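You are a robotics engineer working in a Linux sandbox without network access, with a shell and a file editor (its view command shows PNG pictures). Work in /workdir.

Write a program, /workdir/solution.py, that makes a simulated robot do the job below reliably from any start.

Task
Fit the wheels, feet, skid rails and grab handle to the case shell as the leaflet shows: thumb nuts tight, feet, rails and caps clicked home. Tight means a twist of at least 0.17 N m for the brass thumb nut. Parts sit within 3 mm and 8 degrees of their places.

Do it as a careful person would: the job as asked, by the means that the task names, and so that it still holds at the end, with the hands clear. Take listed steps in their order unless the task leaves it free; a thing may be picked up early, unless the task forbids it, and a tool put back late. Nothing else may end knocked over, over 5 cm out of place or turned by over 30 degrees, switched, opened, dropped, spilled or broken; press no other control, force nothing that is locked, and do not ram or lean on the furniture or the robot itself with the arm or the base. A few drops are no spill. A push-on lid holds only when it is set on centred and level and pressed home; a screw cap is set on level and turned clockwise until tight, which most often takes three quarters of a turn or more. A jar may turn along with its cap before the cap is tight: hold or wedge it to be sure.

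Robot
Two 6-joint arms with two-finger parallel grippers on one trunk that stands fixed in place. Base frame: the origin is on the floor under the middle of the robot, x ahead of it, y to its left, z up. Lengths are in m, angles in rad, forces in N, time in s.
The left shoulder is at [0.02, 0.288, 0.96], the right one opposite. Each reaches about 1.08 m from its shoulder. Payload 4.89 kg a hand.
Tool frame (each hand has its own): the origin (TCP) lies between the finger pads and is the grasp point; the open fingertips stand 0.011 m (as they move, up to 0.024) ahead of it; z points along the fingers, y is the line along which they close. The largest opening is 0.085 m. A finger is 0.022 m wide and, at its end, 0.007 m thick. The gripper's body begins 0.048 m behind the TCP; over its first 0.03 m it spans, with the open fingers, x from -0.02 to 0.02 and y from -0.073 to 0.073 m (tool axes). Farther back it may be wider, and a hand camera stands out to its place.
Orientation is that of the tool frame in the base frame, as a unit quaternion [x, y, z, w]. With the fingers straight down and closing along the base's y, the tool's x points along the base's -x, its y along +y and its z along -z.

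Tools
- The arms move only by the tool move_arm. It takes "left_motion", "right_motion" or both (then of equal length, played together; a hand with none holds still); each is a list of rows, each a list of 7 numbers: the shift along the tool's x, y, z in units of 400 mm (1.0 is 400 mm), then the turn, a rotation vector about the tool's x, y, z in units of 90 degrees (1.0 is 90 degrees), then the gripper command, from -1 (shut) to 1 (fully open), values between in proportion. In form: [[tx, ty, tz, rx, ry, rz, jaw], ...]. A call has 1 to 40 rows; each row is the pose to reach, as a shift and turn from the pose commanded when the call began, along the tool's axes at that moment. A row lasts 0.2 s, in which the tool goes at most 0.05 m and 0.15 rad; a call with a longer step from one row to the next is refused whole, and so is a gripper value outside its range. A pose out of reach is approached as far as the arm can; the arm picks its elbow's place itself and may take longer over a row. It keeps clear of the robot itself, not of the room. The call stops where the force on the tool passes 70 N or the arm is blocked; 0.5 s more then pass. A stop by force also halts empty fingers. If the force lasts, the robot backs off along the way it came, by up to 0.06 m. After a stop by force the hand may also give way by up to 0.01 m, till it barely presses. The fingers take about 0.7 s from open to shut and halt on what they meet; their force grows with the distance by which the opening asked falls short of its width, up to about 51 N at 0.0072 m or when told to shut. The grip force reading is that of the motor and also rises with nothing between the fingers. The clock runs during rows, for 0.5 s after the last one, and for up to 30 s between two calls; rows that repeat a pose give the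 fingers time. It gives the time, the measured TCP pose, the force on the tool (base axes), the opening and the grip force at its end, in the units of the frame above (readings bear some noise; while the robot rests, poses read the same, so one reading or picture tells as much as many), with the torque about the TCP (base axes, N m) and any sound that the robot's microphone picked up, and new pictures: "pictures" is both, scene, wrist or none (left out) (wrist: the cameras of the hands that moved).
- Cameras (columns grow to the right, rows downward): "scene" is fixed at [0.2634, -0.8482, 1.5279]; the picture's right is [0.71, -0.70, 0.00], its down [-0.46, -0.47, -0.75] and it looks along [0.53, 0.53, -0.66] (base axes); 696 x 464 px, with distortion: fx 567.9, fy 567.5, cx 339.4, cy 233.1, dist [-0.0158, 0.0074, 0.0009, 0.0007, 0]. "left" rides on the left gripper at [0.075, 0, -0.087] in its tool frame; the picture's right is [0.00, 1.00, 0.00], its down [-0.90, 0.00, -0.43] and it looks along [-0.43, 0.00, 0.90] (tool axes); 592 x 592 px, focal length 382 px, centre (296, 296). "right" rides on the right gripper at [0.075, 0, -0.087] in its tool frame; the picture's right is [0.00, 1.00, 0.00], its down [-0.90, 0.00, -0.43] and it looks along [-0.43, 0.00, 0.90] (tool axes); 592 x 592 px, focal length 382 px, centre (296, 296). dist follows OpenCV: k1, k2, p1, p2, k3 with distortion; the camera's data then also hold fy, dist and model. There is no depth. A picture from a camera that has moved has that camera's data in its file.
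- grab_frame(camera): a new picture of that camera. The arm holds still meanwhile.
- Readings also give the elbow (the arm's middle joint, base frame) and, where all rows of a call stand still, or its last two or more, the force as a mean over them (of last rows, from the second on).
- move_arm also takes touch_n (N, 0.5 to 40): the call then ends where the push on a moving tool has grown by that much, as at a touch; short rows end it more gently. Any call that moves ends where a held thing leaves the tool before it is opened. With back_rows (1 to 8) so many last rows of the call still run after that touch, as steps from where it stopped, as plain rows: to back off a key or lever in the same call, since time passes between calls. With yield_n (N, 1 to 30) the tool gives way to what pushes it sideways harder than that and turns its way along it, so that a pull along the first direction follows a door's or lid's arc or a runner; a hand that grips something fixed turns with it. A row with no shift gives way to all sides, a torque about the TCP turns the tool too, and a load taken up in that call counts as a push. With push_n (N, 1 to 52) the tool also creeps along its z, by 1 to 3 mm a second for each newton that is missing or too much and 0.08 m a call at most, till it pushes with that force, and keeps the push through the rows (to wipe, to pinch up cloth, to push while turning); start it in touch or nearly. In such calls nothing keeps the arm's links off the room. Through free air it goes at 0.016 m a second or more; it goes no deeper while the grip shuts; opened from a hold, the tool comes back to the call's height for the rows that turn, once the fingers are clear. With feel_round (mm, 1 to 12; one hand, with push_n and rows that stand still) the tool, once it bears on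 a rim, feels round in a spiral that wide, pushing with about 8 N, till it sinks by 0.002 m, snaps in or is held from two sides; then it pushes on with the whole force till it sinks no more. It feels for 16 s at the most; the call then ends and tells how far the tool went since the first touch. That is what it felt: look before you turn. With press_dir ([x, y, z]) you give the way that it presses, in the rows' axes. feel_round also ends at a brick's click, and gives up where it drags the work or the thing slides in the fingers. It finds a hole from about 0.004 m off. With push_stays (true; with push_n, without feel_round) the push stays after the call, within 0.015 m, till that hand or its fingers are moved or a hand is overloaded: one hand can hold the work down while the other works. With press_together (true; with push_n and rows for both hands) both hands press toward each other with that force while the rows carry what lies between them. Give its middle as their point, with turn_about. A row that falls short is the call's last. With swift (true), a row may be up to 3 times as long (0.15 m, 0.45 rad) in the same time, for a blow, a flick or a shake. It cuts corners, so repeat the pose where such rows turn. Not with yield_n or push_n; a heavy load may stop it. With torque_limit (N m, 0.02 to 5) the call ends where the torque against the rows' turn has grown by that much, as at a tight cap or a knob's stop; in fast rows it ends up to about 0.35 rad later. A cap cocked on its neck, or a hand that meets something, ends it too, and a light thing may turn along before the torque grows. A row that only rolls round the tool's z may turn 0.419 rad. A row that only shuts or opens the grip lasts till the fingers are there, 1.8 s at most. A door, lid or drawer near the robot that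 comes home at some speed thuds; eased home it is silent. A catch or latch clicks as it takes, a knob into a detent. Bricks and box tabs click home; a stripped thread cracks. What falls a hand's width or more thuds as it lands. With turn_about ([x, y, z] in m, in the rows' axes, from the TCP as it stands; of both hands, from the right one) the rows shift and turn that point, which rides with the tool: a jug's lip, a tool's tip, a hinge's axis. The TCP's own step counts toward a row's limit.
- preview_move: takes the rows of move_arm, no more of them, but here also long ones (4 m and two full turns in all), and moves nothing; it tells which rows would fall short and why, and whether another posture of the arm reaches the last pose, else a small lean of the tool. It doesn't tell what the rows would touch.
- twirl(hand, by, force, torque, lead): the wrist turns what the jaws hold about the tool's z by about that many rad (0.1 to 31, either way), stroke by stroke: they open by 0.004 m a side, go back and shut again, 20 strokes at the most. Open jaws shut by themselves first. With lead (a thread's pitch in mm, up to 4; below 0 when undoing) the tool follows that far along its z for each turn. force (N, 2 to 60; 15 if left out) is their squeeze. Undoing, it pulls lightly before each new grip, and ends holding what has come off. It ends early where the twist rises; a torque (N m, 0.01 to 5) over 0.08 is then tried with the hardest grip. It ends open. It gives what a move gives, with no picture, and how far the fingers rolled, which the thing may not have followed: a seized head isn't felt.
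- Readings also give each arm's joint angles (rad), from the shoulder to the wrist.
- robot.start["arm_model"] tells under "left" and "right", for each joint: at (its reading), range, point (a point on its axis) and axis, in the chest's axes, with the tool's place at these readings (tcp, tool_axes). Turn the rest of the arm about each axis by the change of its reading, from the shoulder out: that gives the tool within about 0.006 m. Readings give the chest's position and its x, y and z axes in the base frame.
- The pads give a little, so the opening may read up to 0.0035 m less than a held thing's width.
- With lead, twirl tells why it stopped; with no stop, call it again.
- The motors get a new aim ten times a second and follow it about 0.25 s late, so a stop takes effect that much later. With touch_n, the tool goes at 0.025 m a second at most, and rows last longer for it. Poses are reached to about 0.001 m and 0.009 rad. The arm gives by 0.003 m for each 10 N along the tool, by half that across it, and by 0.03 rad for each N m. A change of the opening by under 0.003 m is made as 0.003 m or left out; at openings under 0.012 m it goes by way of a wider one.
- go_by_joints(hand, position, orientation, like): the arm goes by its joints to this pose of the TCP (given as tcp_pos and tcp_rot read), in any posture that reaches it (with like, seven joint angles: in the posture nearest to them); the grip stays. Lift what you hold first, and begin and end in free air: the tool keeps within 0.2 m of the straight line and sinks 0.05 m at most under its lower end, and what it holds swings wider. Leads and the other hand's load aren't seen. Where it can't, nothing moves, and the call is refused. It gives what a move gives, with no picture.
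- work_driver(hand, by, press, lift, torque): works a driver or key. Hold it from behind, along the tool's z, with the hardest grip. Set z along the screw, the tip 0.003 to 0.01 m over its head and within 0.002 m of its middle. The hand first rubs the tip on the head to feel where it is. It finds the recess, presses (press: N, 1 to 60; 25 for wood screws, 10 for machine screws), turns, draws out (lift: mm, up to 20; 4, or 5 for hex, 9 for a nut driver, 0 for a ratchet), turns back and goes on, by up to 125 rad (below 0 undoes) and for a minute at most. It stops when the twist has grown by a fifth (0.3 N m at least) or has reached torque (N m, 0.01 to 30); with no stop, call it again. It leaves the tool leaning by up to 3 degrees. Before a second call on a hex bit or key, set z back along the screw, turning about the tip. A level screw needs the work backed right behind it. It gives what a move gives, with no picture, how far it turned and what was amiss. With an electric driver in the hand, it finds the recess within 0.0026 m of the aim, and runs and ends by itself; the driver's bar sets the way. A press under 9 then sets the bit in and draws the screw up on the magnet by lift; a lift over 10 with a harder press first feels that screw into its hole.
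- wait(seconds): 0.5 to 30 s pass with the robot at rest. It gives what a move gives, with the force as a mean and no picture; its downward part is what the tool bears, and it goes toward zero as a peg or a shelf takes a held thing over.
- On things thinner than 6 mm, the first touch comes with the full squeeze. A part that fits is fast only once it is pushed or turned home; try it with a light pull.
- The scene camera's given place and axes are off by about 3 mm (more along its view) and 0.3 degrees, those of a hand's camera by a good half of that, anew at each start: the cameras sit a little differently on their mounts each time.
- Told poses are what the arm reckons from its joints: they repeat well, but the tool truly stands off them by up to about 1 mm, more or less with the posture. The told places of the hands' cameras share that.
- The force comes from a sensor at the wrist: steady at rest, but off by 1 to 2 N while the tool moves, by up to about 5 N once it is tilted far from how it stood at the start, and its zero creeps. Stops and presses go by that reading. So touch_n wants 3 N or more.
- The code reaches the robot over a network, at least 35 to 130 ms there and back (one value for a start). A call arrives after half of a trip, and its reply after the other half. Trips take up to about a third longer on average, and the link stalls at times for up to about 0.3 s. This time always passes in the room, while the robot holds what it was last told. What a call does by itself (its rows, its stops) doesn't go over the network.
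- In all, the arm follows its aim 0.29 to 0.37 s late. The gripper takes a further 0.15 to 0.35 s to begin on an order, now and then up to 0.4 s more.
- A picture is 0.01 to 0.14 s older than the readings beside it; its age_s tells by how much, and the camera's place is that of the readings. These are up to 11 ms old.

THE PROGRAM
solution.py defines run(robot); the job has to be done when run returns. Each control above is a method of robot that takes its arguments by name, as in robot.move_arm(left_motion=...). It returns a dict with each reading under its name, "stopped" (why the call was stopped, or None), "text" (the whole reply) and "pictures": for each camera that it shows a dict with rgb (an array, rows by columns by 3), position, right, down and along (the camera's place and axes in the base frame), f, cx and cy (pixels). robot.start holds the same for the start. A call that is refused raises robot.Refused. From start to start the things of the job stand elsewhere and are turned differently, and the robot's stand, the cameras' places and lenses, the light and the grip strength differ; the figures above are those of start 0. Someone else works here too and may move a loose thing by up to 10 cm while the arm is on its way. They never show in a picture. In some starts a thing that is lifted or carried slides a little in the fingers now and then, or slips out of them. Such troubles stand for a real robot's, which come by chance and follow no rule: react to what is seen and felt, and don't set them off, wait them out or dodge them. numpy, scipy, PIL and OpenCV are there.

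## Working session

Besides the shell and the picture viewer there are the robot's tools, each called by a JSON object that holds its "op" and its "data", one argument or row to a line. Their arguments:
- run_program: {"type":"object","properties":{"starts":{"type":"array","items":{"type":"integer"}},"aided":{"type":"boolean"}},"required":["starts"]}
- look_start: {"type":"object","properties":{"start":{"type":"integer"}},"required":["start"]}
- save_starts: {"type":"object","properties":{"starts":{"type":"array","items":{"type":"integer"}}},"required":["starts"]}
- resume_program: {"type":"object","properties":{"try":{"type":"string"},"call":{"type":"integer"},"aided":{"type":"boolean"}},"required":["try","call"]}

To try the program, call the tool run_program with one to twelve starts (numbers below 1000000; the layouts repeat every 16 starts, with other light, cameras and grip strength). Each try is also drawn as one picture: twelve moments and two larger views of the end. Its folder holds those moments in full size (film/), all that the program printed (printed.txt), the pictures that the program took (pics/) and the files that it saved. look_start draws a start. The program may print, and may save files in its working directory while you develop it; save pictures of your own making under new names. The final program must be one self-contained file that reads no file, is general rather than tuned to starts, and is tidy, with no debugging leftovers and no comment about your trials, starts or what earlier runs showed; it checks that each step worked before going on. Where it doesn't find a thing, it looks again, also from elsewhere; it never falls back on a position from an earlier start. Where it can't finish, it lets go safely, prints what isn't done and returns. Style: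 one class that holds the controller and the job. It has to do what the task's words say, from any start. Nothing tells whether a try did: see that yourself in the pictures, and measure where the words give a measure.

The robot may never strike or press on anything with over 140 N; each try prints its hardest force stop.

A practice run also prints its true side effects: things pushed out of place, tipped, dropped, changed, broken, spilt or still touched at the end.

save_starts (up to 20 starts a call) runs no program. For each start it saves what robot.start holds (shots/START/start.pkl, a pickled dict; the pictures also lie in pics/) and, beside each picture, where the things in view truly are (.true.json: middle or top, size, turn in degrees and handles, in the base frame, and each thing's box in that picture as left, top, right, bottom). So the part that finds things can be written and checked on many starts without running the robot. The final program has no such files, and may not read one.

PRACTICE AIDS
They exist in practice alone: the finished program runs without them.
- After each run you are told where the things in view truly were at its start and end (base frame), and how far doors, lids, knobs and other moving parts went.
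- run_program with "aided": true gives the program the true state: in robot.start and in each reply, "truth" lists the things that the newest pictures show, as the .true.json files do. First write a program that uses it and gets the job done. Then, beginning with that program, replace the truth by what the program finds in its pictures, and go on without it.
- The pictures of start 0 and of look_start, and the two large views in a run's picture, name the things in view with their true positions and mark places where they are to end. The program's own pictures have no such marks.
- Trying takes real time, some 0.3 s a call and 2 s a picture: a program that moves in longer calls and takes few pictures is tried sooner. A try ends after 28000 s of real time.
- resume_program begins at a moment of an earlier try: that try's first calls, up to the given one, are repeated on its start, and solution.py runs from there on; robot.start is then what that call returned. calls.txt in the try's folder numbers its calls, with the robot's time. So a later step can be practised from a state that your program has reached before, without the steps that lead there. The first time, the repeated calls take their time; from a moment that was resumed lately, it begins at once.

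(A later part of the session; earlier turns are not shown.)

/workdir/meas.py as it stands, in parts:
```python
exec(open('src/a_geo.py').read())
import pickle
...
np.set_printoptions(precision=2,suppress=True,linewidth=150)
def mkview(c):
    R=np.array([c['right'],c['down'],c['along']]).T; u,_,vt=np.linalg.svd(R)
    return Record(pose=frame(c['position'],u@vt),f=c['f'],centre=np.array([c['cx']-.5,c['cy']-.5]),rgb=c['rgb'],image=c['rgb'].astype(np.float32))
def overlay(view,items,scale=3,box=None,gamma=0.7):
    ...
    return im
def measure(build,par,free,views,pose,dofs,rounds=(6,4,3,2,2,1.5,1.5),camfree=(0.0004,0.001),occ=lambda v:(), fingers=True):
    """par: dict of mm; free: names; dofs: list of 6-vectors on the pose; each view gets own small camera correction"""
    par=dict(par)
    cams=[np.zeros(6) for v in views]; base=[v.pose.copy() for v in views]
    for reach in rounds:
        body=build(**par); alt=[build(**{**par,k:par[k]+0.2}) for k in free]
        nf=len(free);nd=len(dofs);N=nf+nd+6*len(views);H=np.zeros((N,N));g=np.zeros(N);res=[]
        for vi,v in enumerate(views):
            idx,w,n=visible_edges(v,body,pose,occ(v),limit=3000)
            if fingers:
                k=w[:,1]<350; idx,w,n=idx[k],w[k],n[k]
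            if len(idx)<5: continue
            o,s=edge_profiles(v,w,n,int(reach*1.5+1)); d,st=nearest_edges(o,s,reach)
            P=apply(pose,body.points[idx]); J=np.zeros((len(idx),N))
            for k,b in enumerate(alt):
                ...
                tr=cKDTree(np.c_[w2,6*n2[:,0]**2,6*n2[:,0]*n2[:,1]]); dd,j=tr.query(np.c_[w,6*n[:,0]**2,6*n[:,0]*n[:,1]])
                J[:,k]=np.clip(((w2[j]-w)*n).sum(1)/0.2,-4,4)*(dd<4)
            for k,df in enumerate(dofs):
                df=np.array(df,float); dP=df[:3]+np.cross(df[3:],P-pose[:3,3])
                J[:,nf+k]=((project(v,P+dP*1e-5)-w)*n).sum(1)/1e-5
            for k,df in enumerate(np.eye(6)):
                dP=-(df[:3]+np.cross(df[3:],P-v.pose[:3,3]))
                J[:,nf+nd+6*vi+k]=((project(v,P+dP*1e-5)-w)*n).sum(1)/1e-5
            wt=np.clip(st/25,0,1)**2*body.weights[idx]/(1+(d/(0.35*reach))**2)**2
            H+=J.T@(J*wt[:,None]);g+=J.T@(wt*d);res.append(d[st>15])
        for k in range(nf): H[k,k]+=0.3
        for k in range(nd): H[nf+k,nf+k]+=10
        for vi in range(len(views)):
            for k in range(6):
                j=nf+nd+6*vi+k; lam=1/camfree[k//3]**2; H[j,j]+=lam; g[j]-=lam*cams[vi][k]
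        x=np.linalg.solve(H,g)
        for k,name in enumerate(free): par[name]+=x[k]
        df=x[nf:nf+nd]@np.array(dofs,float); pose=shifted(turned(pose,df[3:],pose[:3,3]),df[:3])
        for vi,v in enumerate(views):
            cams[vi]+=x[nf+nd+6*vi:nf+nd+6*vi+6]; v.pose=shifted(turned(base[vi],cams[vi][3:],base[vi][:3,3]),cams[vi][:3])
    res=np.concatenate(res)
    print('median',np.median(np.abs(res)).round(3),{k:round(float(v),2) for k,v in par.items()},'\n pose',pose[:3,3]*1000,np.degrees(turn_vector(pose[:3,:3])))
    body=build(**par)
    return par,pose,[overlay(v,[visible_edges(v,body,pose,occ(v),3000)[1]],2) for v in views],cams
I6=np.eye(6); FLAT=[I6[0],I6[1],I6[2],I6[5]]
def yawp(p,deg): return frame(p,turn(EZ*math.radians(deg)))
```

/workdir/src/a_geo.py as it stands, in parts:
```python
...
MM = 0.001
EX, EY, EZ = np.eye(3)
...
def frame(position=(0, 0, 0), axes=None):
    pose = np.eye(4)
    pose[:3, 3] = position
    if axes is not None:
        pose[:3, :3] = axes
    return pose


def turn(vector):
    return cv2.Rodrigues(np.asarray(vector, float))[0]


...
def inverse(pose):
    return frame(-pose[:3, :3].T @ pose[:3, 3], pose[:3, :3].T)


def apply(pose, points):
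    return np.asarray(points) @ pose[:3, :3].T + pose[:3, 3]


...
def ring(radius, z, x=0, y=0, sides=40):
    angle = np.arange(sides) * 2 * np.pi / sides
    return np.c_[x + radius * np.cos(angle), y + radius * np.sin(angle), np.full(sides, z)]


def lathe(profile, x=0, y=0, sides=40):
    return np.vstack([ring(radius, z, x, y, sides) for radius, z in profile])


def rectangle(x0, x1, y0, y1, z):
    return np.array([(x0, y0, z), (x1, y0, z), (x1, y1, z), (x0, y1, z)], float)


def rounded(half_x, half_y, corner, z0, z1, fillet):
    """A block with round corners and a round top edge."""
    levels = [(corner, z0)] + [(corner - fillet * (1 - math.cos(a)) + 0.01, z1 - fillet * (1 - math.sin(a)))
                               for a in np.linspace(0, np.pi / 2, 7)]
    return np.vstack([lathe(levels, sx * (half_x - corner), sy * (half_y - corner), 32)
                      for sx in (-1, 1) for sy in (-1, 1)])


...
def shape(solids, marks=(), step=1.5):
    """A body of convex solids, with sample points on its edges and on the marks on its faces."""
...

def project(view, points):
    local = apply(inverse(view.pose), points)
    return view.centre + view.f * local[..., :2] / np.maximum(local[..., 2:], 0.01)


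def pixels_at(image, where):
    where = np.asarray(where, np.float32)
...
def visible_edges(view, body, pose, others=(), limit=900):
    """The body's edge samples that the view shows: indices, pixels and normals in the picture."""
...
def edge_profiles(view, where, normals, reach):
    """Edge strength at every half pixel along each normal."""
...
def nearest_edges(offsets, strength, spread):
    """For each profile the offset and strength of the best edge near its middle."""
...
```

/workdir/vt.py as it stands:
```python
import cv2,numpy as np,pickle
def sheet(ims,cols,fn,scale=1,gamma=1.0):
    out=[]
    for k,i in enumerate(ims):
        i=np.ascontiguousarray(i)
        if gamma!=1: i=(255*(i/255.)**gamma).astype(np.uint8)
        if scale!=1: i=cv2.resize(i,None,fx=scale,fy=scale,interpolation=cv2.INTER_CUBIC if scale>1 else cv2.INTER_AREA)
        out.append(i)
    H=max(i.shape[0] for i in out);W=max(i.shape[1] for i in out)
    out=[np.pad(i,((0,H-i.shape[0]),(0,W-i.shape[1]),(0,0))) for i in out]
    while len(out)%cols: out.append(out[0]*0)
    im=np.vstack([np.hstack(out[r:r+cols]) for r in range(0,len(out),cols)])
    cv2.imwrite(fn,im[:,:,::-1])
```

View /workdir/v/a.png

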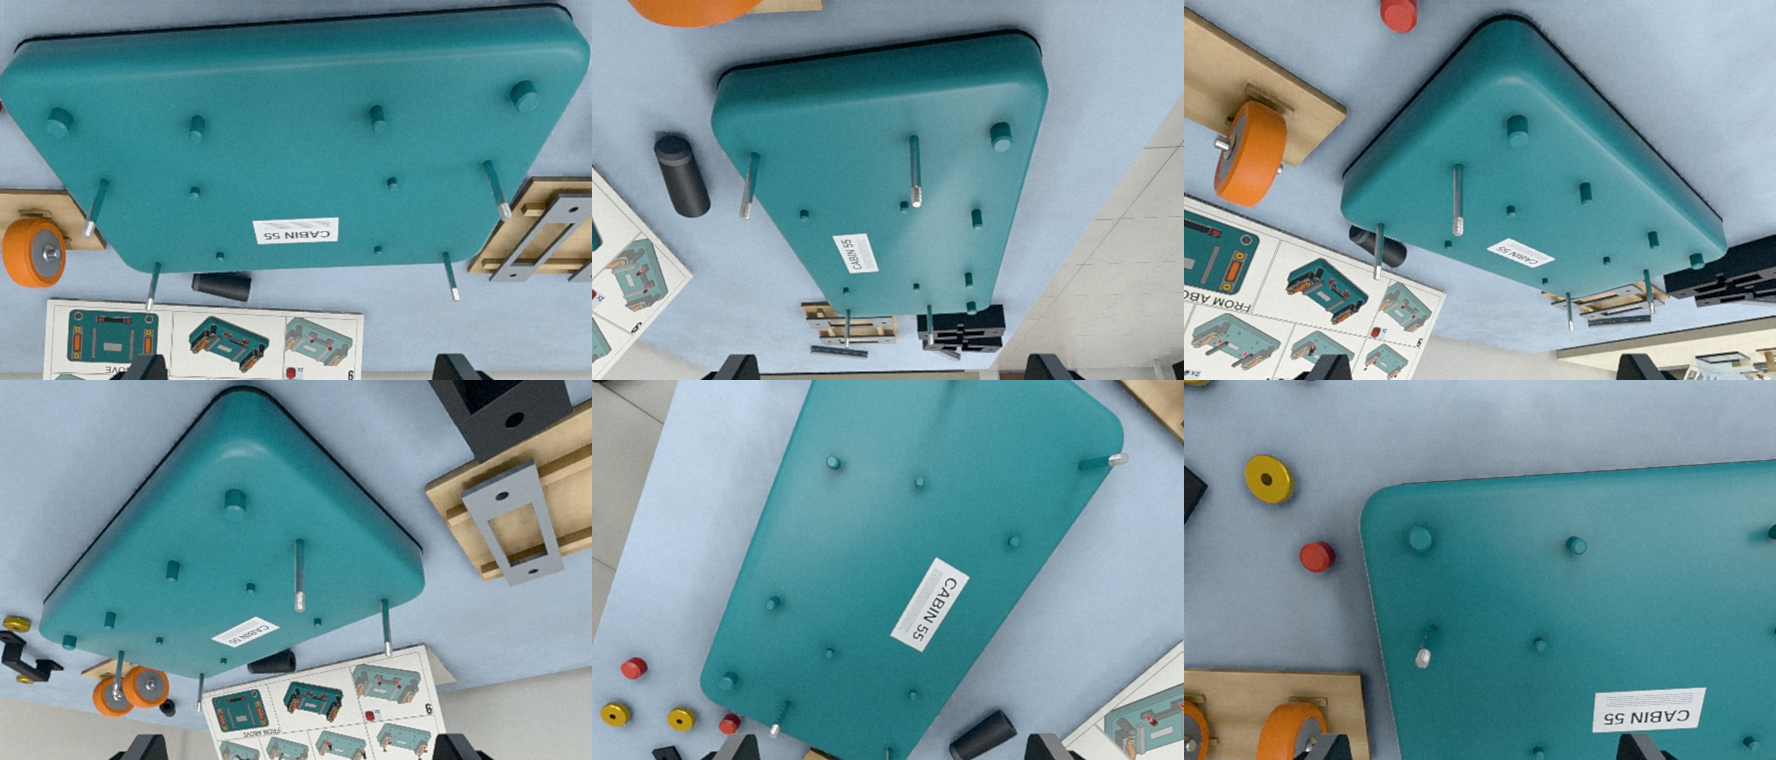

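```bash
cd /workdir; python3 - <<'EOF'
s=open('meas.py').read()
s=s.replace("exec(open('src/a_geo.py').read())","import os; os.environ['OPENBLAS_NUM_THREADS']='1'\nexec(open('src/a_geo.py').read())")
s=s.replace("camfree=(0.0004,0.001),","camfree=(0.0003,0.0005),mount=None,mountfree=(0.002,0.003),")
s=s.replace("    cams=[np.zeros(6)","    mount=np.zeros(6) if mount is None else np.array(mount,float); m0=mount.copy()\n    cams=[np.zeros(6)")
s=s.replace("    for reach in rounds:\n","    for v in views: v.pose=v.pose@frame(mount[:3],turn(mount[3:]))\n    for reach in rounds:\n")
s=s.replace("N=nf+nd+6*len(views);","N=nf+nd+6*len(views)+6;")
s=s.replace("            wt=np.clip","            Jc=J[:,nf+nd+6*vi:nf+nd+6*vi+6]; J[:,-6:-3]=Jc[:,:3]@v.pose[:3,:3]; J[:,-3:]=Jc[:,3:]@v.pose[:3,:3]\n            wt=np.clip")
s=s.replace("        x=np.linalg.solve(H,g)","        for k in range(6):\n            lam=1/mountfree[k//3]**2; H[k-6,k-6]+=lam; g[k-6]-=lam*(mount[k]-m0[k])\n        x=np.linalg.solve(H,g); mount+=x[-6:]")
s=s.replace("base[vi][:3,3]),cams[vi][:3])","base[vi][:3,3]),cams[vi][:3])@frame(mount[:3],turn(mount[3:]))")
s=s.replace("    body=build(**par)\n    return","    print(' mount',mount*1000)\n    body=build(**par)\n    return")
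open('meas.py','w').write(s)
EOF
cat > t.py <<'EOF'
exec(open('meas.py').read())
import sys
def shell(hx,hy,cr,top,fil,rx,ry,rz,sx,sy1,sy2,sr,sz,fx,fy,fr,fz,px,py,pr,pz,qx,qy1,qy2,qr,qz,lx,ly1,ly2,tz):
    S=[rounded(hx,hy,cr,rz,top,fil),rounded(rx,ry,cr+rx-hx,0,rz,0.01)]
    M=[(rectangle(-lx,lx,ly1,ly2,top+0.2),EZ)]
    def peg(x,y,r,z,ch): return lathe([(r,top),(r,z-ch),(r-ch,z)],x,y,24)
    for s in (-1,1):
        S+=[peg(s*sx,sy1,sr,sz,.8),peg(s*sx,sy2,sr,sz,.8),peg(s*fx,fy,fr,fz,1.5),peg(s*px,py,pr,pz,1),peg(s*qx,qy1,qr,qz,1),peg(s*qx,qy2,qr,qz,1)]
    return shape(S,M,2)
par=dict(hx=170,hy=102,cr=22,top=39,fil=8,rx=170.5,ry=102.5,rz=4,sx=136,sy1=-24,sy2=80,sr=3,sz=90,fx=136,fy=-77,fr=6.5,fz=50,px=55,py=-68,pr=4,pz=53,qx=73,qy1=-12,qy2=68,qr=3,qz=46,lx=35.5,ly1=25,ly2=55.5,tz=80)
if sys.argv[1]=='0':
    L=pickle.load(open('runs/004_start0/log.pkl','rb'))[11:25]; P=yawp([0.907,-0.183,0.74],-93.15)
else:
    L=pickle.load(open('runs/005_start3/log.pkl','rb')); P=yawp([0.807,-0.113,0.74],-87)
V=[mkview(l[2]) for l in L]
par,P,ims,cams=measure(shell,par,[],V,P,[I6[0],I6[1],I6[5]],rounds=(8,6,4,3,2))
V=[mkview(l[2]) for l in L]
free=[k for k in par if k not in('tz',)]
par,pose,ims,cams=measure(shell,par,free,V,P,[I6[0],I6[1],I6[5]],rounds=(4,3,2,2,1.5,1.5,1.2,1.2))
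print(np.array(cams).std(0)*1000)
sheet([ims[i] for i in (1,5,9,12)],2,f'v/a{sys.argv[1]}.png',0.8)
EOF
python3 t.py 0 > o0.txt & python3 t.py 3; wait; cat o0.txt
```

```text
median 0.461 {'hx': 170.0, 'hy': 102.0, 'cr': 22.0, 'top': 39.0, 'fil': 8.0, 'rx': 170.5, 'ry': 102.5, 'rz': 4.0, 'sx': 136.0, 'sy1': -24.0, 'sy2': 80.0, 'sr': 3.0, 'sz': 90.0, 'fx': 136.0, 'fy': -77.0, 'fr': 6.5, 'fz': 50.0, 'px': 55.0, 'py': -68.0, 'pr': 4.0, 'pz': 53.0, 'qx': 73.0, 'qy1': -12.0, 'qy2': 68.0, 'qr': 3.0, 'qz': 46.0, 'lx': 35.5, 'ly1': 25.0, 'ly2': 55.5, 'tz': 80.0} 
 pose [ 806.95 -112.64  740.  ] [  0.     0.   -86.66]
 mount [-0.97 -0.35 -1.39  2.66 -0.37  1.98]
median 0.327 {'hx': 170.05, 'hy': 101.85, 'cr': 22.91, 'top': 39.45, 'fil': 7.4, 'rx': 170.89, 'ry': 102.85, 'rz': 4.74, 'sx': 135.58, 'sy1': -24.05, 'sy2': 80.28, 'sr': 2.82, 'sz': 89.39, 'fx': 136.21, 'fy': -77.31, 'fr': 6.25, 'fz': 49.8, 'px': 54.34, 'py': -68.16, 'pr': 3.79, 'pz': 52.69, 'qx': 72.62, 'qy1': -12.16, 'qy2': 68.09, 'qr': 3.03, 'qz': 44.63, 'lx': 35.15, 'ly1': 24.83, 'ly2': 55.29, 'tz': 80.0} 
 pose [ 807. -113.  740.] [  0.     0.   -86.57]
 mount [-1.19 -0.3  -1.58  1.4   0.43  1.43]
[0.22 0.28 0.3  0.22 0.11 0.17]
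median 0.436 {'hx': 170.0, 'hy': 102.0, 'cr': 22.0, 'top': 39.0, 'fil': 8.0, 'rx': 170.5, 'ry': 102.5, 'rz': 4.0, 'sx': 136.0, 'sy1': -24.0, 'sy2': 80.0, 'sr': 3.0, 'sz': 90.0, 'fx': 136.0, 'fy': -77.0, 'fr': 6.5, 'fz': 50.0, 'px': 55.0, 'py': -68.0, 'pr': 4.0, 'pz': 53.0, 'qx': 73.0, 'qy1': -12.0, 'qy2': 68.0, 'qr': 3.0, 'qz': 46.0, 'lx': 35.5, 'ly1': 25.0, 'ly2': 55.5, 'tz': 80.0} 
 pose [ 906.11 -182.75  740.  ] [ -0.    -0.   -93.24]
 mount [ 0.29 -1.18  1.04 -1.17 -0.78  1.94]
median 0.206 {'hx': 169.99, 'hy': 102.09, 'cr': 22.81, 'top': 36.06, 'fil': 6.91, 'rx': 170.26, 'ry': 103.21, 'rz': 3.66, 'sx': 135.4, 'sy1': -23.7, 'sy2': 80.53, 'sr': 2.85, 'sz': 86.68, 'fx': 135.68, 'fy': -76.56, 'fr': 6.52, 'fz': 46.99, 'px': 54.29, 'py': -67.79, 'pr': 3.9, 'pz': 49.52, 'qx': 72.33, 'qy1': -11.74, 'qy2': 68.42, 'qr': 3.27, 'qz': 43.27, 'lx': 35.31, 'ly1': 25.13, 'ly2': 55.69, 'tz': 80.0} 
 pose [ 906.05 -182.64  740.  ] [ -0.    -0.   -93.21]
 mount [ 0.42 -3.28  2.83 -2.23 -0.42  1.03]
[0.39 0.32 0.22 0.28 0.25 0.22]
```

```bash
cd /workdir; cat > t.py <<'EOF'
exec(open('meas.py').read())
import sys
def shell(hx,hy,cr,top,fil,rx,ry,rz,sx,sy1,sy2,sr,sz,fx,fy,fr,fz,px,py,pr,pz,qx,qy1,qy2,qr,qz,lx,ly1,ly2,tz):
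    S=[rounded(hx,hy,cr,rz,top,fil),rounded(rx,ry,cr+rx-hx,0,rz,0.01)]
    M=[(rectangle(-lx,lx,ly1,ly2,top+0.2),EZ)]
    def peg(x,y,r,z,ch): return lathe([(r,top),(r,z-ch),(r-ch,z)],x,y,24)
    for s in (-1,1):
        S+=[peg(s*sx,sy1,sr,sz,.8),peg(s*sx,sy2,sr,sz,.8),peg(s*fx,fy,fr,fz,1.5),peg(s*px,py,pr,pz,1),peg(s*qx,qy1,qr,qz,1),peg(s*qx,qy2,qr,qz,1)]
    return shape(S,M,1)
par=dict(hx=170,hy=102,cr=23,top=40,fil=7,rx=170.8,ry=102.8,rz=5,sx=135.5,sy1=-24,sy2=80,sr=3,sz=90.5,fx=136,fy=-77,fr=6.5,fz=51,px=54,py=-68,pr=4,pz=53.5,qx=72.5,qy1=-12,qy2=68,qr=3,qz=46.5,lx=35.1,ly1=24.9,ly2=55.1,tz=80)
L=pickle.load(open('runs/005_start3/log.pkl','rb')); P=yawp([0.807,-0.113,0.74],-86.6)
V=[mkview(l[2]) for l in L]
par,P,ims,cams=measure(shell,par,[],V,P,FLAT,rounds=(8,6,4,3,2,1.5,1.2,1.2),camfree=(0.0005,0.0005))
body=shell(**par)
out=[]
for pt in ([135.5,-24,86],[135.5,80,86],[136,-77,46],[54,-68,47],[72.5,-12,44],[-54,-68,47],[-135.5,-24,86]):
    c=[]
    for i,v in enumerate(V):
        X=apply(P,np.array(pt)*MM); w=project(v,X)
        if 30<w[0]<560 and 30<w[1]<340: c.append((np.linalg.norm(X-v.pose[:3,3]),i,w))
    for d,i,w in sorted(c,key=lambda a:a[0])[:4]:
        b=np.r_[w-22,w+22].round().astype(int); b[2:]=b[:2]+44
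        im=overlay(V[i],[np.array([[-5,-5.]])],5,b,1); im=cv2.normalize(im,None,0,255,cv2.NORM_MINMAX)
        W=visible_edges(V[i],body,P,(),30000)[1]
        im2=im.copy()
        for w in W:
            p=((w-b[:2]+.5)*5-.5).round().astype(int)
            if 0<=p[0]<220 and 0<=p[1]<220: im2[p[1],p[0]]=(255,0,0)
        out+=[im,im2]
sheet(out,8,'v/a.png')
EOF
python3 t.py
```

```text
median 0.268 {'hx': 170.0, 'hy': 102.0, 'cr': 23.0, 'top': 40.0, 'fil': 7.0, 'rx': 170.8, 'ry': 102.8, 'rz': 5.0, 'sx': 135.5, 'sy1': -24.0, 'sy2': 80.0, 'sr': 3.0, 'sz': 90.5, 'fx': 136.0, 'fy': -77.0, 'fr': 6.5, 'fz': 51.0, 'px': 54.0, 'py': -68.0, 'pr': 4.0, 'pz': 53.5, 'qx': 72.5, 'qy1': -12.0, 'qy2': 68.0, 'qr': 3.0, 'qz': 46.5, 'lx': 35.1, 'ly1': 24.9, 'ly2': 55.1, 'tz': 80.0} 
 pose [ 806.91 -112.57  740.49] [  0.    0.  -86.6]
 mount [-1.46 -0.05 -3.14 -0.17  0.91  2.47]
```

View /workdir/v/a.png

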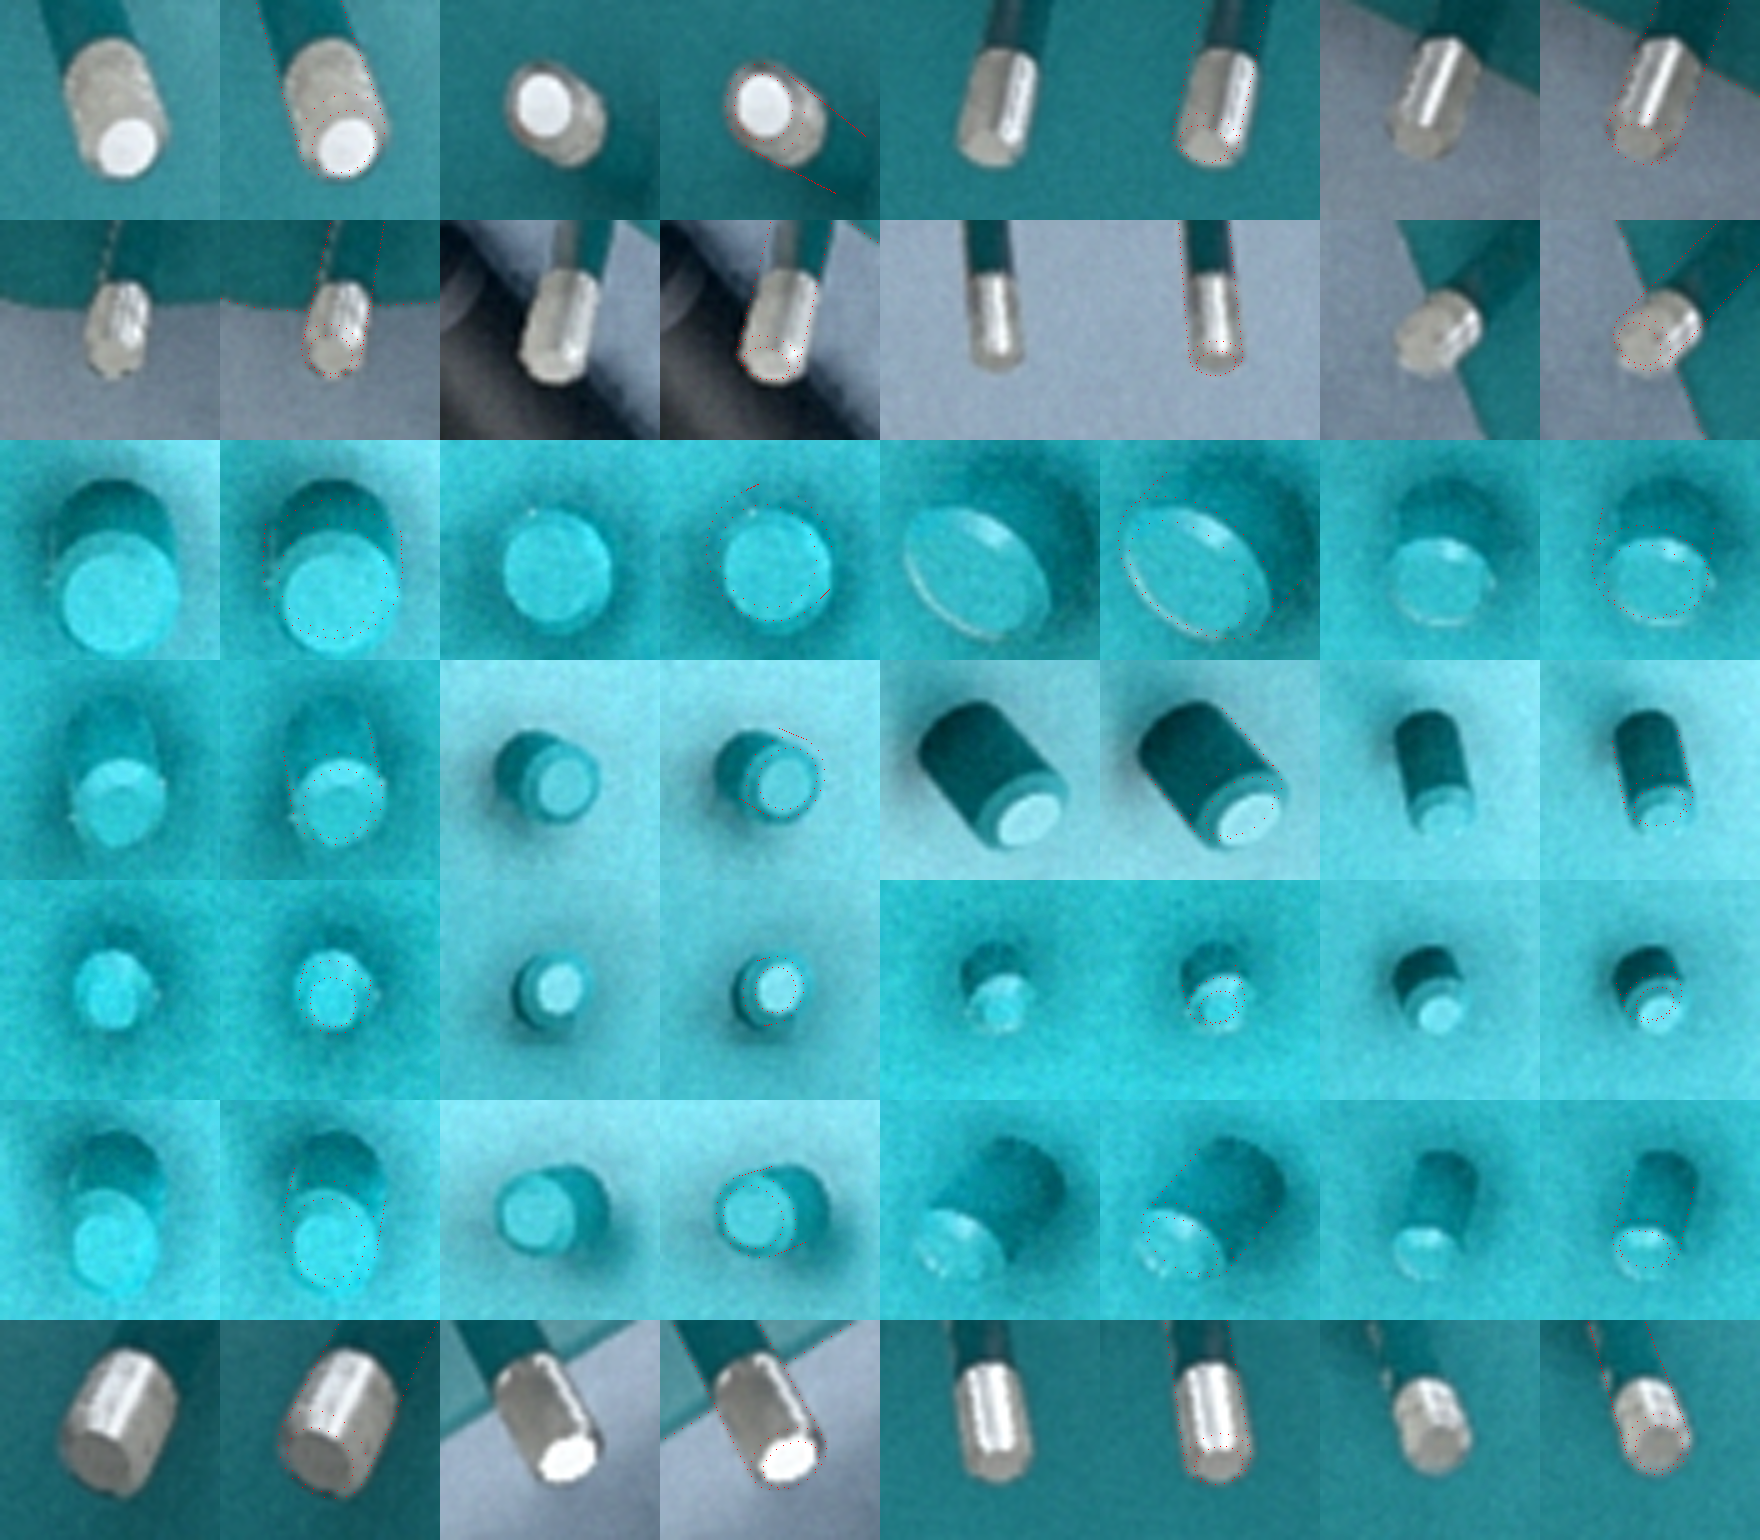

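```bash
cd /workdir; python3 - <<'EOF'
s=open('meas.py').read()
s=s.replace("def mkview(c):","""def project(view, points):
    local = apply(inverse(view.pose), points)
    x=local[..., :2] / np.maximum(local[..., 2:], 0.01)
    return view.centre + view.f * x*(1+LENS[0]+LENS[1]*np.minimum((x*x).sum(-1,keepdims=True),1.5))
LENS=np.zeros(2); LENSFREE=[1e-7,1e-7]
def mkview(c):""")
s=s.replace("N=nf+nd+6*len(views)+6;","N=nf+nd+6*len(views)+8;")
s=s.replace("            wt=np.clip","            xx=w-v.centre; J[:,-8]=(xx*n).sum(1); J[:,-7]=J[:,-8]*(xx*xx).sum(1)/v.f**2\n            wt=np.clip")
s=s.replace("        x=np.linalg.solve(H,g); mount+=x[-6:]","        H[-8,-8]+=1/LENSFREE[0]**2;H[-7,-7]+=1/LENSFREE[1]**2\n        x=np.linalg.solve(H,g); mount+=x[-6:]; LENS[:]+=x[-8:-6]")
s=s.replace("print(' mount',mount*1000)","print(' mount',mount*1000,'lens',LENS*1000)")
open('meas.py','w').write(s)
EOF
cat > t.py <<'EOF'
exec(open('meas.py').read())
import sys
def shell(hx,hy,cr,top,fil,rx,ry,rz,sx,sy1,sy2,sr,sz,fx,fy,fr,fz,px,py,pr,pz,qx,qy1,qy2,qr,qz,lx,ly1,ly2,tz,sc,fc,pc,qc):
    S=[rounded(hx,hy,cr,rz,top,fil),rounded(rx,ry,cr+rx-hx,0,rz,0.01)]
    M=[(rectangle(-lx,lx,ly1,ly2,top+0.2),EZ)]
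    def peg(x,y,r,z,ch,z0=top+0.2): return lathe([(r,z0),(r,z-ch),(r-ch,z)],x,y,24)
    for s in (-1,1):
        S+=[peg(s*sx,sy1,sr,sz,sc,tz),peg(s*sx,sy2,sr,sz,sc,tz),peg(s*fx,fy,fr,fz,fc),peg(s*px,py,pr,pz,pc),peg(s*qx,qy1,qr,qz,qc),peg(s*qx,qy2,qr,qz,qc)]
        M+=[(ring(fr,top+.2,s*fx,fy),EZ),(ring(pr,top+.2,s*px,py),EZ),(ring(qr,top+.2,s*qx,qy1),EZ),(ring(qr,top+.2,s*qx,qy2),EZ)]
    b=shape(S,M,2); b.weights[(b.points[:,2]>top*MM+1e-4)&(np.abs(b.points[:,0])>0.04)]*=4
    return b
par=dict(hx=170,hy=102,cr=23,top=40,fil=7,rx=170.8,ry=102.8,rz=5,sx=135.7,sy1=-24,sy2=80,sr=2.9,sz=90.5,fx=136,fy=-77.3,fr=6.2,fz=51,px=54,py=-68,pr=3.8,pz=53.5,qx=72.5,qy1=-12,qy2=68,qr=3,qz=46.5,lx=35.1,ly1=24.9,ly2=55.1,tz=82,sc=.9,fc=1.2,pc=1.2,qc=1.1)
if sys.argv[1]=='0':
    L=pickle.load(open('runs/004_start0/log.pkl','rb'))[11:25]; P=yawp([0.907,-0.183,0.74],-93.15)
else:
    L=pickle.load(open('runs/005_start3/log.pkl','rb')); P=yawp([0.807,-0.113,0.74],-87)
V=[mkview(l[2]) for l in L]
par,P,ims,cams=measure(shell,par,[],V,P,FLAT,rounds=(8,6,4,3,2))
V=[mkview(l[2]) for l in L]
LENSFREE[:]=[.01,.01]
free=[k for k in par if k not in('top','hx')]
par,pose,ims,cams=measure(shell,par,free,V,P,FLAT,rounds=(4,3,2,2,1.5,1.5,1.2,1.2,1.2,1.2),camfree=(0.0005,0.0005))
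print(np.array(cams).std(0)*1000)
sheet([ims[i] for i in (1,5,9,12)],2,f'v/a{sys.argv[1]}.png',0.8)
EOF
python3 t.py 0 > o0.txt & python3 t.py 3 | tail -4; wait; tail -4 o0.txt
```

```text
median 0.331 {'hx': 170.0, 'hy': 101.7, 'cr': 22.51, 'top': 40.0, 'fil': 6.41, 'rx': 171.71, 'ry': 102.88, 'rz': 7.07, 'sx': 135.56, 'sy1': -24.02, 'sy2': 80.21, 'sr': 2.57, 'sz': 90.59, 'fx': 135.79, 'fy': -76.84, 'fr': 5.97, 'fz': 51.65, 'px': 54.06, 'py': -68.07, 'pr': 3.72, 'pz': 54.34, 'qx': 72.18, 'qy1': -12.07, 'qy2': 68.0, 'qr': 3.13, 'qz': 46.31, 'lx': 35.3, 'ly1': 24.94, 'ly2': 55.46, 'tz': 81.33, 'sc': 0.57, 'fc': 0.86, 'pc': 0.3, 'qc': 0.07} 
 pose [ 806.85 -112.46  740.04] [  0.     0.   -86.56]
 mount [-0.81  0.13  0.4   1.51 -0.29  1.3 ] lens [-9.92 -4.55]
[0.18 0.19 0.35 0.12 0.17 0.2 ]
median 0.172 {'hx': 170.0, 'hy': 102.06, 'cr': 22.79, 'top': 40.0, 'fil': 6.65, 'rx': 170.64, 'ry': 101.97, 'rz': 5.93, 'sx': 135.44, 'sy1': -23.5, 'sy2': 80.49, 'sr': 3.06, 'sz': 90.77, 'fx': 135.46, 'fy': -75.83, 'fr': 5.93, 'fz': 51.59, 'px': 54.23, 'py': -67.69, 'pr': 3.93, 'pz': 54.48, 'qx': 72.27, 'qy1': -11.57, 'qy2': 68.6, 'qr': 3.43, 'qz': 46.38, 'lx': 35.36, 'ly1': 25.28, 'ly2': 55.81, 'tz': 79.98, 'sc': 1.11, 'fc': 0.07, 'pc': 0.16, 'qc': 0.06} 
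 pose [ 906.06 -182.81  738.41] [ -0.   -0.  -93.2]
 mount [ 0.29 -1.17  1.65 -1.12 -0.24  0.52] lens [-1.36 -0.89]
[0.26 0.38 0.24 0.28 0.35 0.25]
```

```bash
cd /workdir; cat > t.py <<'EOF'
exec(open('meas.py').read())
import sys
def shell(hx,hy,cr,top,fil,rx,ry,rz,sx,sy1,sy2,sr,sz,fx,fy,fr,fz,px,py,pr,pz,qx,qy1,qy2,qr,qz,lx,ly1,ly2,tz,sc,fc,pc,qc):
    S=[rounded(hx,hy,cr,rz,top,fil),rounded(rx,ry,cr+rx-hx,0,rz,0.01)]
    M=[(rectangle(-lx,lx,ly1,ly2,top+0.2),EZ)]
    def peg(x,y,r,z,ch,z0=top+0.2): return lathe([(r,z0),(r,z-ch),(r-ch,z)],x,y,24)
    for s in (-1,1):
        S+=[peg(s*sx,sy1,sr,sz,sc,tz),peg(s*sx,sy2,sr,sz,sc,tz),peg(s*fx,fy,fr,fz,fc),peg(s*px,py,pr,pz,pc),peg(s*qx,qy1,qr,qz,qc),peg(s*qx,qy2,qr,qz,qc)]
    b=shape(S,M,2)
    return b
par=dict(hx=170,hy=102,cr=22.7,top=40,fil=6.5,rx=170.8,ry=102.8,rz=6,sx=135.5,sy1=-24,sy2=80,sr=2.9,sz=90.6,fx=135.5,fy=-77,fr=6,fz=51.6,px=54,py=-68,pr=3.8,pz=54.3,qx=72.2,qy1=-12,qy2=68,qr=3,qz=46.5,lx=35.2,ly1=24.9,ly2=55.3,tz=81,sc=.9,fc=1.2,pc=1.2,qc=1.1)
L=pickle.load(open('runs/005_start3/log.pkl','rb')); P=yawp([0.807,-0.113,0.74],-87)
V=[mkview(l[2]) for l in L]
par,P,ims,cams=measure(shell,par,[],V,P,FLAT,rounds=(8,6,4,3,2,2,1.5,1.5),camfree=(0.002,0.002))
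body=shell(**par); out=[]
for v in [V[i] for i in (0,2,4,7,8,9)]:
    idx,w,n=visible_edges(v,body,P,(),3000); o,s=edge_profiles(v,w,n,3); d,st=nearest_edges(o,s,1.5)
    im=np.ascontiguousarray(v.rgb[:370])
    for a,b,c,e in zip(w,n,d,st):
        if e>12: cv2.line(im,tuple(a.round().astype(int).tolist()),tuple((a+b*c*15).round().astype(int).tolist()),(255,0,0),1)
    out.append(im)
sheet(out,3,'v/a.png')
EOF
python3 t.py | tail -2
```

```text
 pose [ 807.13 -112.44  739.27] [  0.     0.   -86.54]
 mount [-1.31 -0.61 -2.37 -0.24  1.04  1.45] lens [-0. -0.]
```

View /workdir/v/a.png

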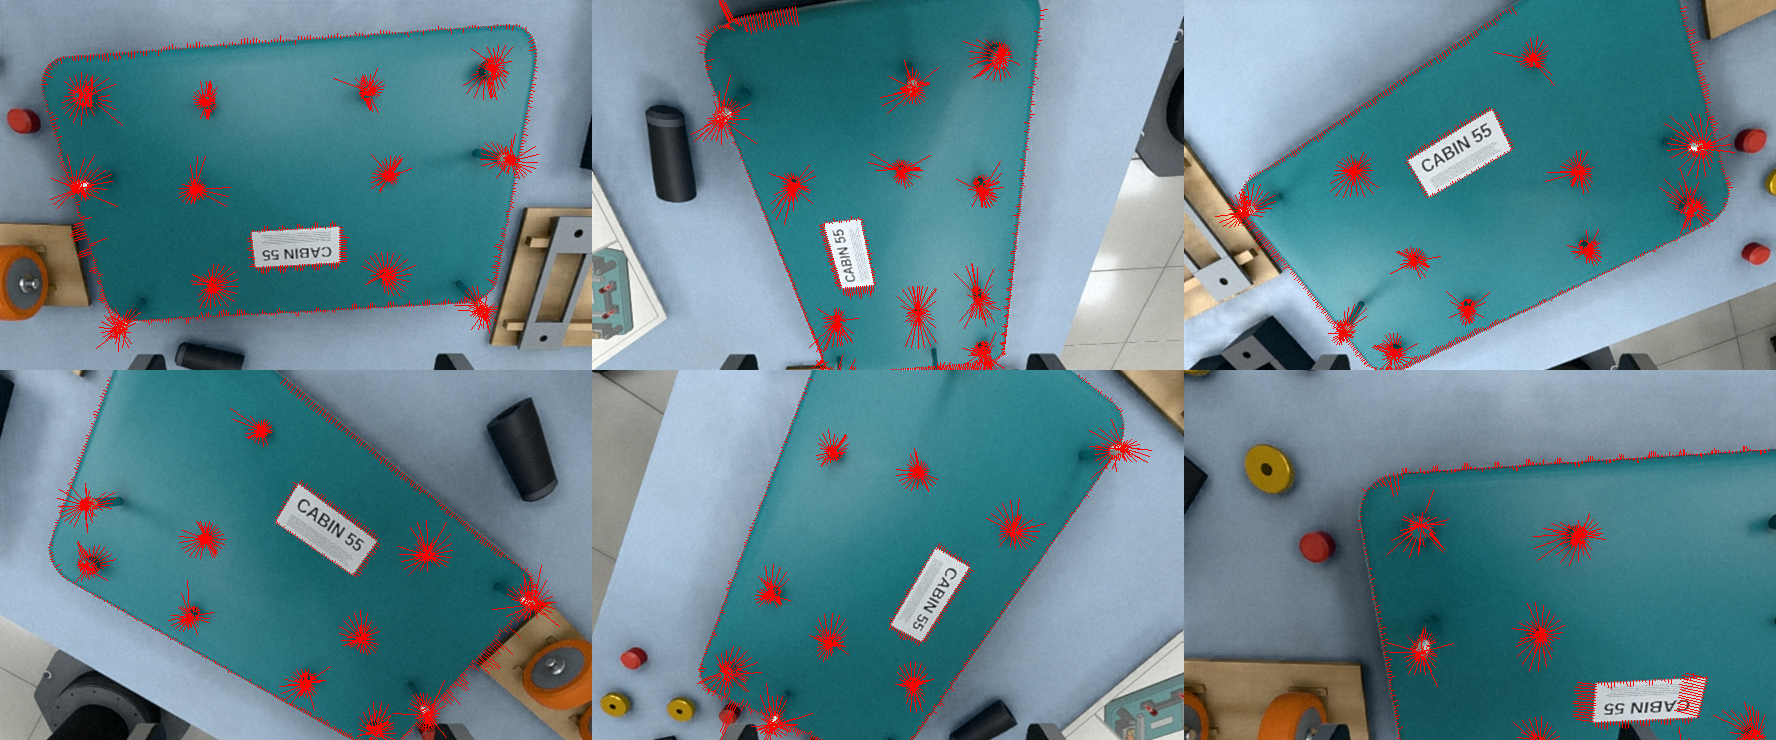

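```bash
cd /workdir; cat > t.py <<'EOF'
exec(open('meas.py').read())
import sys
def shell(hx,hy,cr,top,fil,rx,ry,rz,lx,ly1,ly2,lz,lo):
    S=[rounded(hx,hy,cr,0,top,fil)]
    M=[(rectangle(-lx+lo,lx+lo,ly1,ly2,top+lz),EZ)]
    b=shape(S,M,2); b.weights[b.points[:,2]<0.025]=0
    return b
par=dict(hx=170,hy=102,cr=22.7,top=40,fil=6.5,rx=170.8,ry=102.8,rz=6,lx=35.2,ly1=24.9,ly2=55.3,lz=0.3,lo=0)
if sys.argv[1]=='0':
    L=pickle.load(open('runs/004_start0/log.pkl','rb'))[11:25]; P=yawp([0.907,-0.183,0.74],-93.15)
else:
    L=pickle.load(open('runs/005_start3/log.pkl','rb')); P=yawp([0.807,-0.113,0.74],-87)
for lf in ([1e-7,1e-7],[.01,1e-7],[.01,.01]):
  LENSFREE[:]=lf; LENS[:]=0
  V=[mkview(l[2]) for l in L]
  par2,P,ims,cams=measure(shell,par,['hy','cr','fil','lx','ly1','ly2','lz','lo'],V,P,FLAT,rounds=(8,6,6,4,4,3,2,2,1.5,1.5,1,1),camfree=(0.0007,0.0007))
  print(np.array(cams).std(0)*1000)
body=shell(**par2); out=[]
for v in [V[i] for i in (0,2,4,7,8,9)]:
    idx,w,n=visible_edges(v,body,P,(),3000); o,s=edge_profiles(v,w,n,3); d,st=nearest_edges(o,s,1.5)
    im=np.ascontiguousarray(v.rgb[:370])
    for a,b,c,e in zip(w,n,d,st*(body.weights[idx]>0)):
        if e>12: cv2.line(im,tuple(a.round().astype(int).tolist()),tuple((a+b*c*15).round().astype(int).tolist()),(255,0,0),1)
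    out.append(im)
sheet(out,3,f'v/a{sys.argv[1]}.png')
EOF
python3 t.py 0 > o0.txt & python3 t.py 3; wait; cat o0.txt
```

```text
median 0.133 {'hx': 170.0, 'hy': 101.82, 'cr': 22.9, 'top': 40.0, 'fil': 6.05, 'rx': 170.8, 'ry': 102.8, 'rz': 6.0, 'lx': 35.31, 'ly1': 24.84, 'ly2': 55.4, 'lz': 0.71, 'lo': 0.01} 
 pose [ 806.82 -112.41  738.91] [  0.     0.   -86.58]
 mount [-1.37 -0.55 -2.14  0.8   0.66  2.42] lens [-0.  0.]
[0.18 0.27 0.45 0.14 0.1  0.16]
median 0.13 {'hx': 170.0, 'hy': 101.78, 'cr': 22.87, 'top': 40.0, 'fil': 5.36, 'rx': 170.8, 'ry': 102.8, 'rz': 6.0, 'lx': 35.36, 'ly1': 24.87, 'ly2': 55.43, 'lz': 0.98, 'lo': -0.0} 
 pose [ 806.84 -112.45  738.5 ] [  0.     0.   -86.57]
 mount [-1.43 -0.36 -0.78  1.63  0.82  2.42] lens [-5.39 -0.  ]
[0.19 0.27 0.43 0.13 0.09 0.14]
median 0.129 {'hx': 170.0, 'hy': 101.78, 'cr': 22.79, 'top': 40.0, 'fil': 5.49, 'rx': 170.8, 'ry': 102.8, 'rz': 6.0, 'lx': 35.35, 'ly1': 24.85, 'ly2': 55.4, 'lz': 0.93, 'lo': 0.01} 
 pose [ 806.84 -112.43  738.63] [  0.     0.   -86.57]
 mount [-1.41 -0.43 -0.54  1.28  0.75  2.47] lens [-5.8  -2.01]
[0.2  0.27 0.42 0.14 0.09 0.14]
median 0.153 {'hx': 170.0, 'hy': 102.06, 'cr': 23.25, 'top': 40.0, 'fil': 5.13, 'rx': 170.8, 'ry': 102.8, 'rz': 6.0, 'lx': 35.35, 'ly1': 25.22, 'ly2': 55.78, 'lz': 1.09, 'lo': 0.01} 
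 pose [ 905.91 -182.72  737.08] [ -0.   -0.  -93.2]
 mount [ 0.33 -1.81  1.41 -1.81 -0.17  0.89] lens [-0. -0.]
[0.3  0.35 0.25 0.21 0.17 0.08]
median 0.154 {'hx': 170.0, 'hy': 102.07, 'cr': 23.29, 'top': 40.0, 'fil': 5.14, 'rx': 170.8, 'ry': 102.8, 'rz': 6.0, 'lx': 35.35, 'ly1': 25.21, 'ly2': 55.76, 'lz': 1.11, 'lo': 0.0} 
 pose [ 905.93 -182.73  737.  ] [ -0.   -0.  -93.2]
 mount [ 0.33 -1.88  1.19 -1.92 -0.19  0.9 ] lens [ 1.16 -0.  ]
[0.3  0.35 0.24 0.22 0.16 0.08]
median 0.151 {'hx': 170.0, 'hy': 102.08, 'cr': 23.28, 'top': 40.0, 'fil': 5.12, 'rx': 170.8, 'ry': 102.8, 'rz': 6.0, 'lx': 35.36, 'ly1': 25.24, 'ly2': 55.8, 'lz': 1.09, 'lo': 0.0} 
 pose [ 905.91 -182.74  737.05] [ -0.    -0.   -93.19]
 mount [ 0.32 -1.84  1.36 -1.94 -0.17  0.88] lens [ 0.68 -1.05]
[0.3  0.35 0.24 0.22 0.16 0.08]
```

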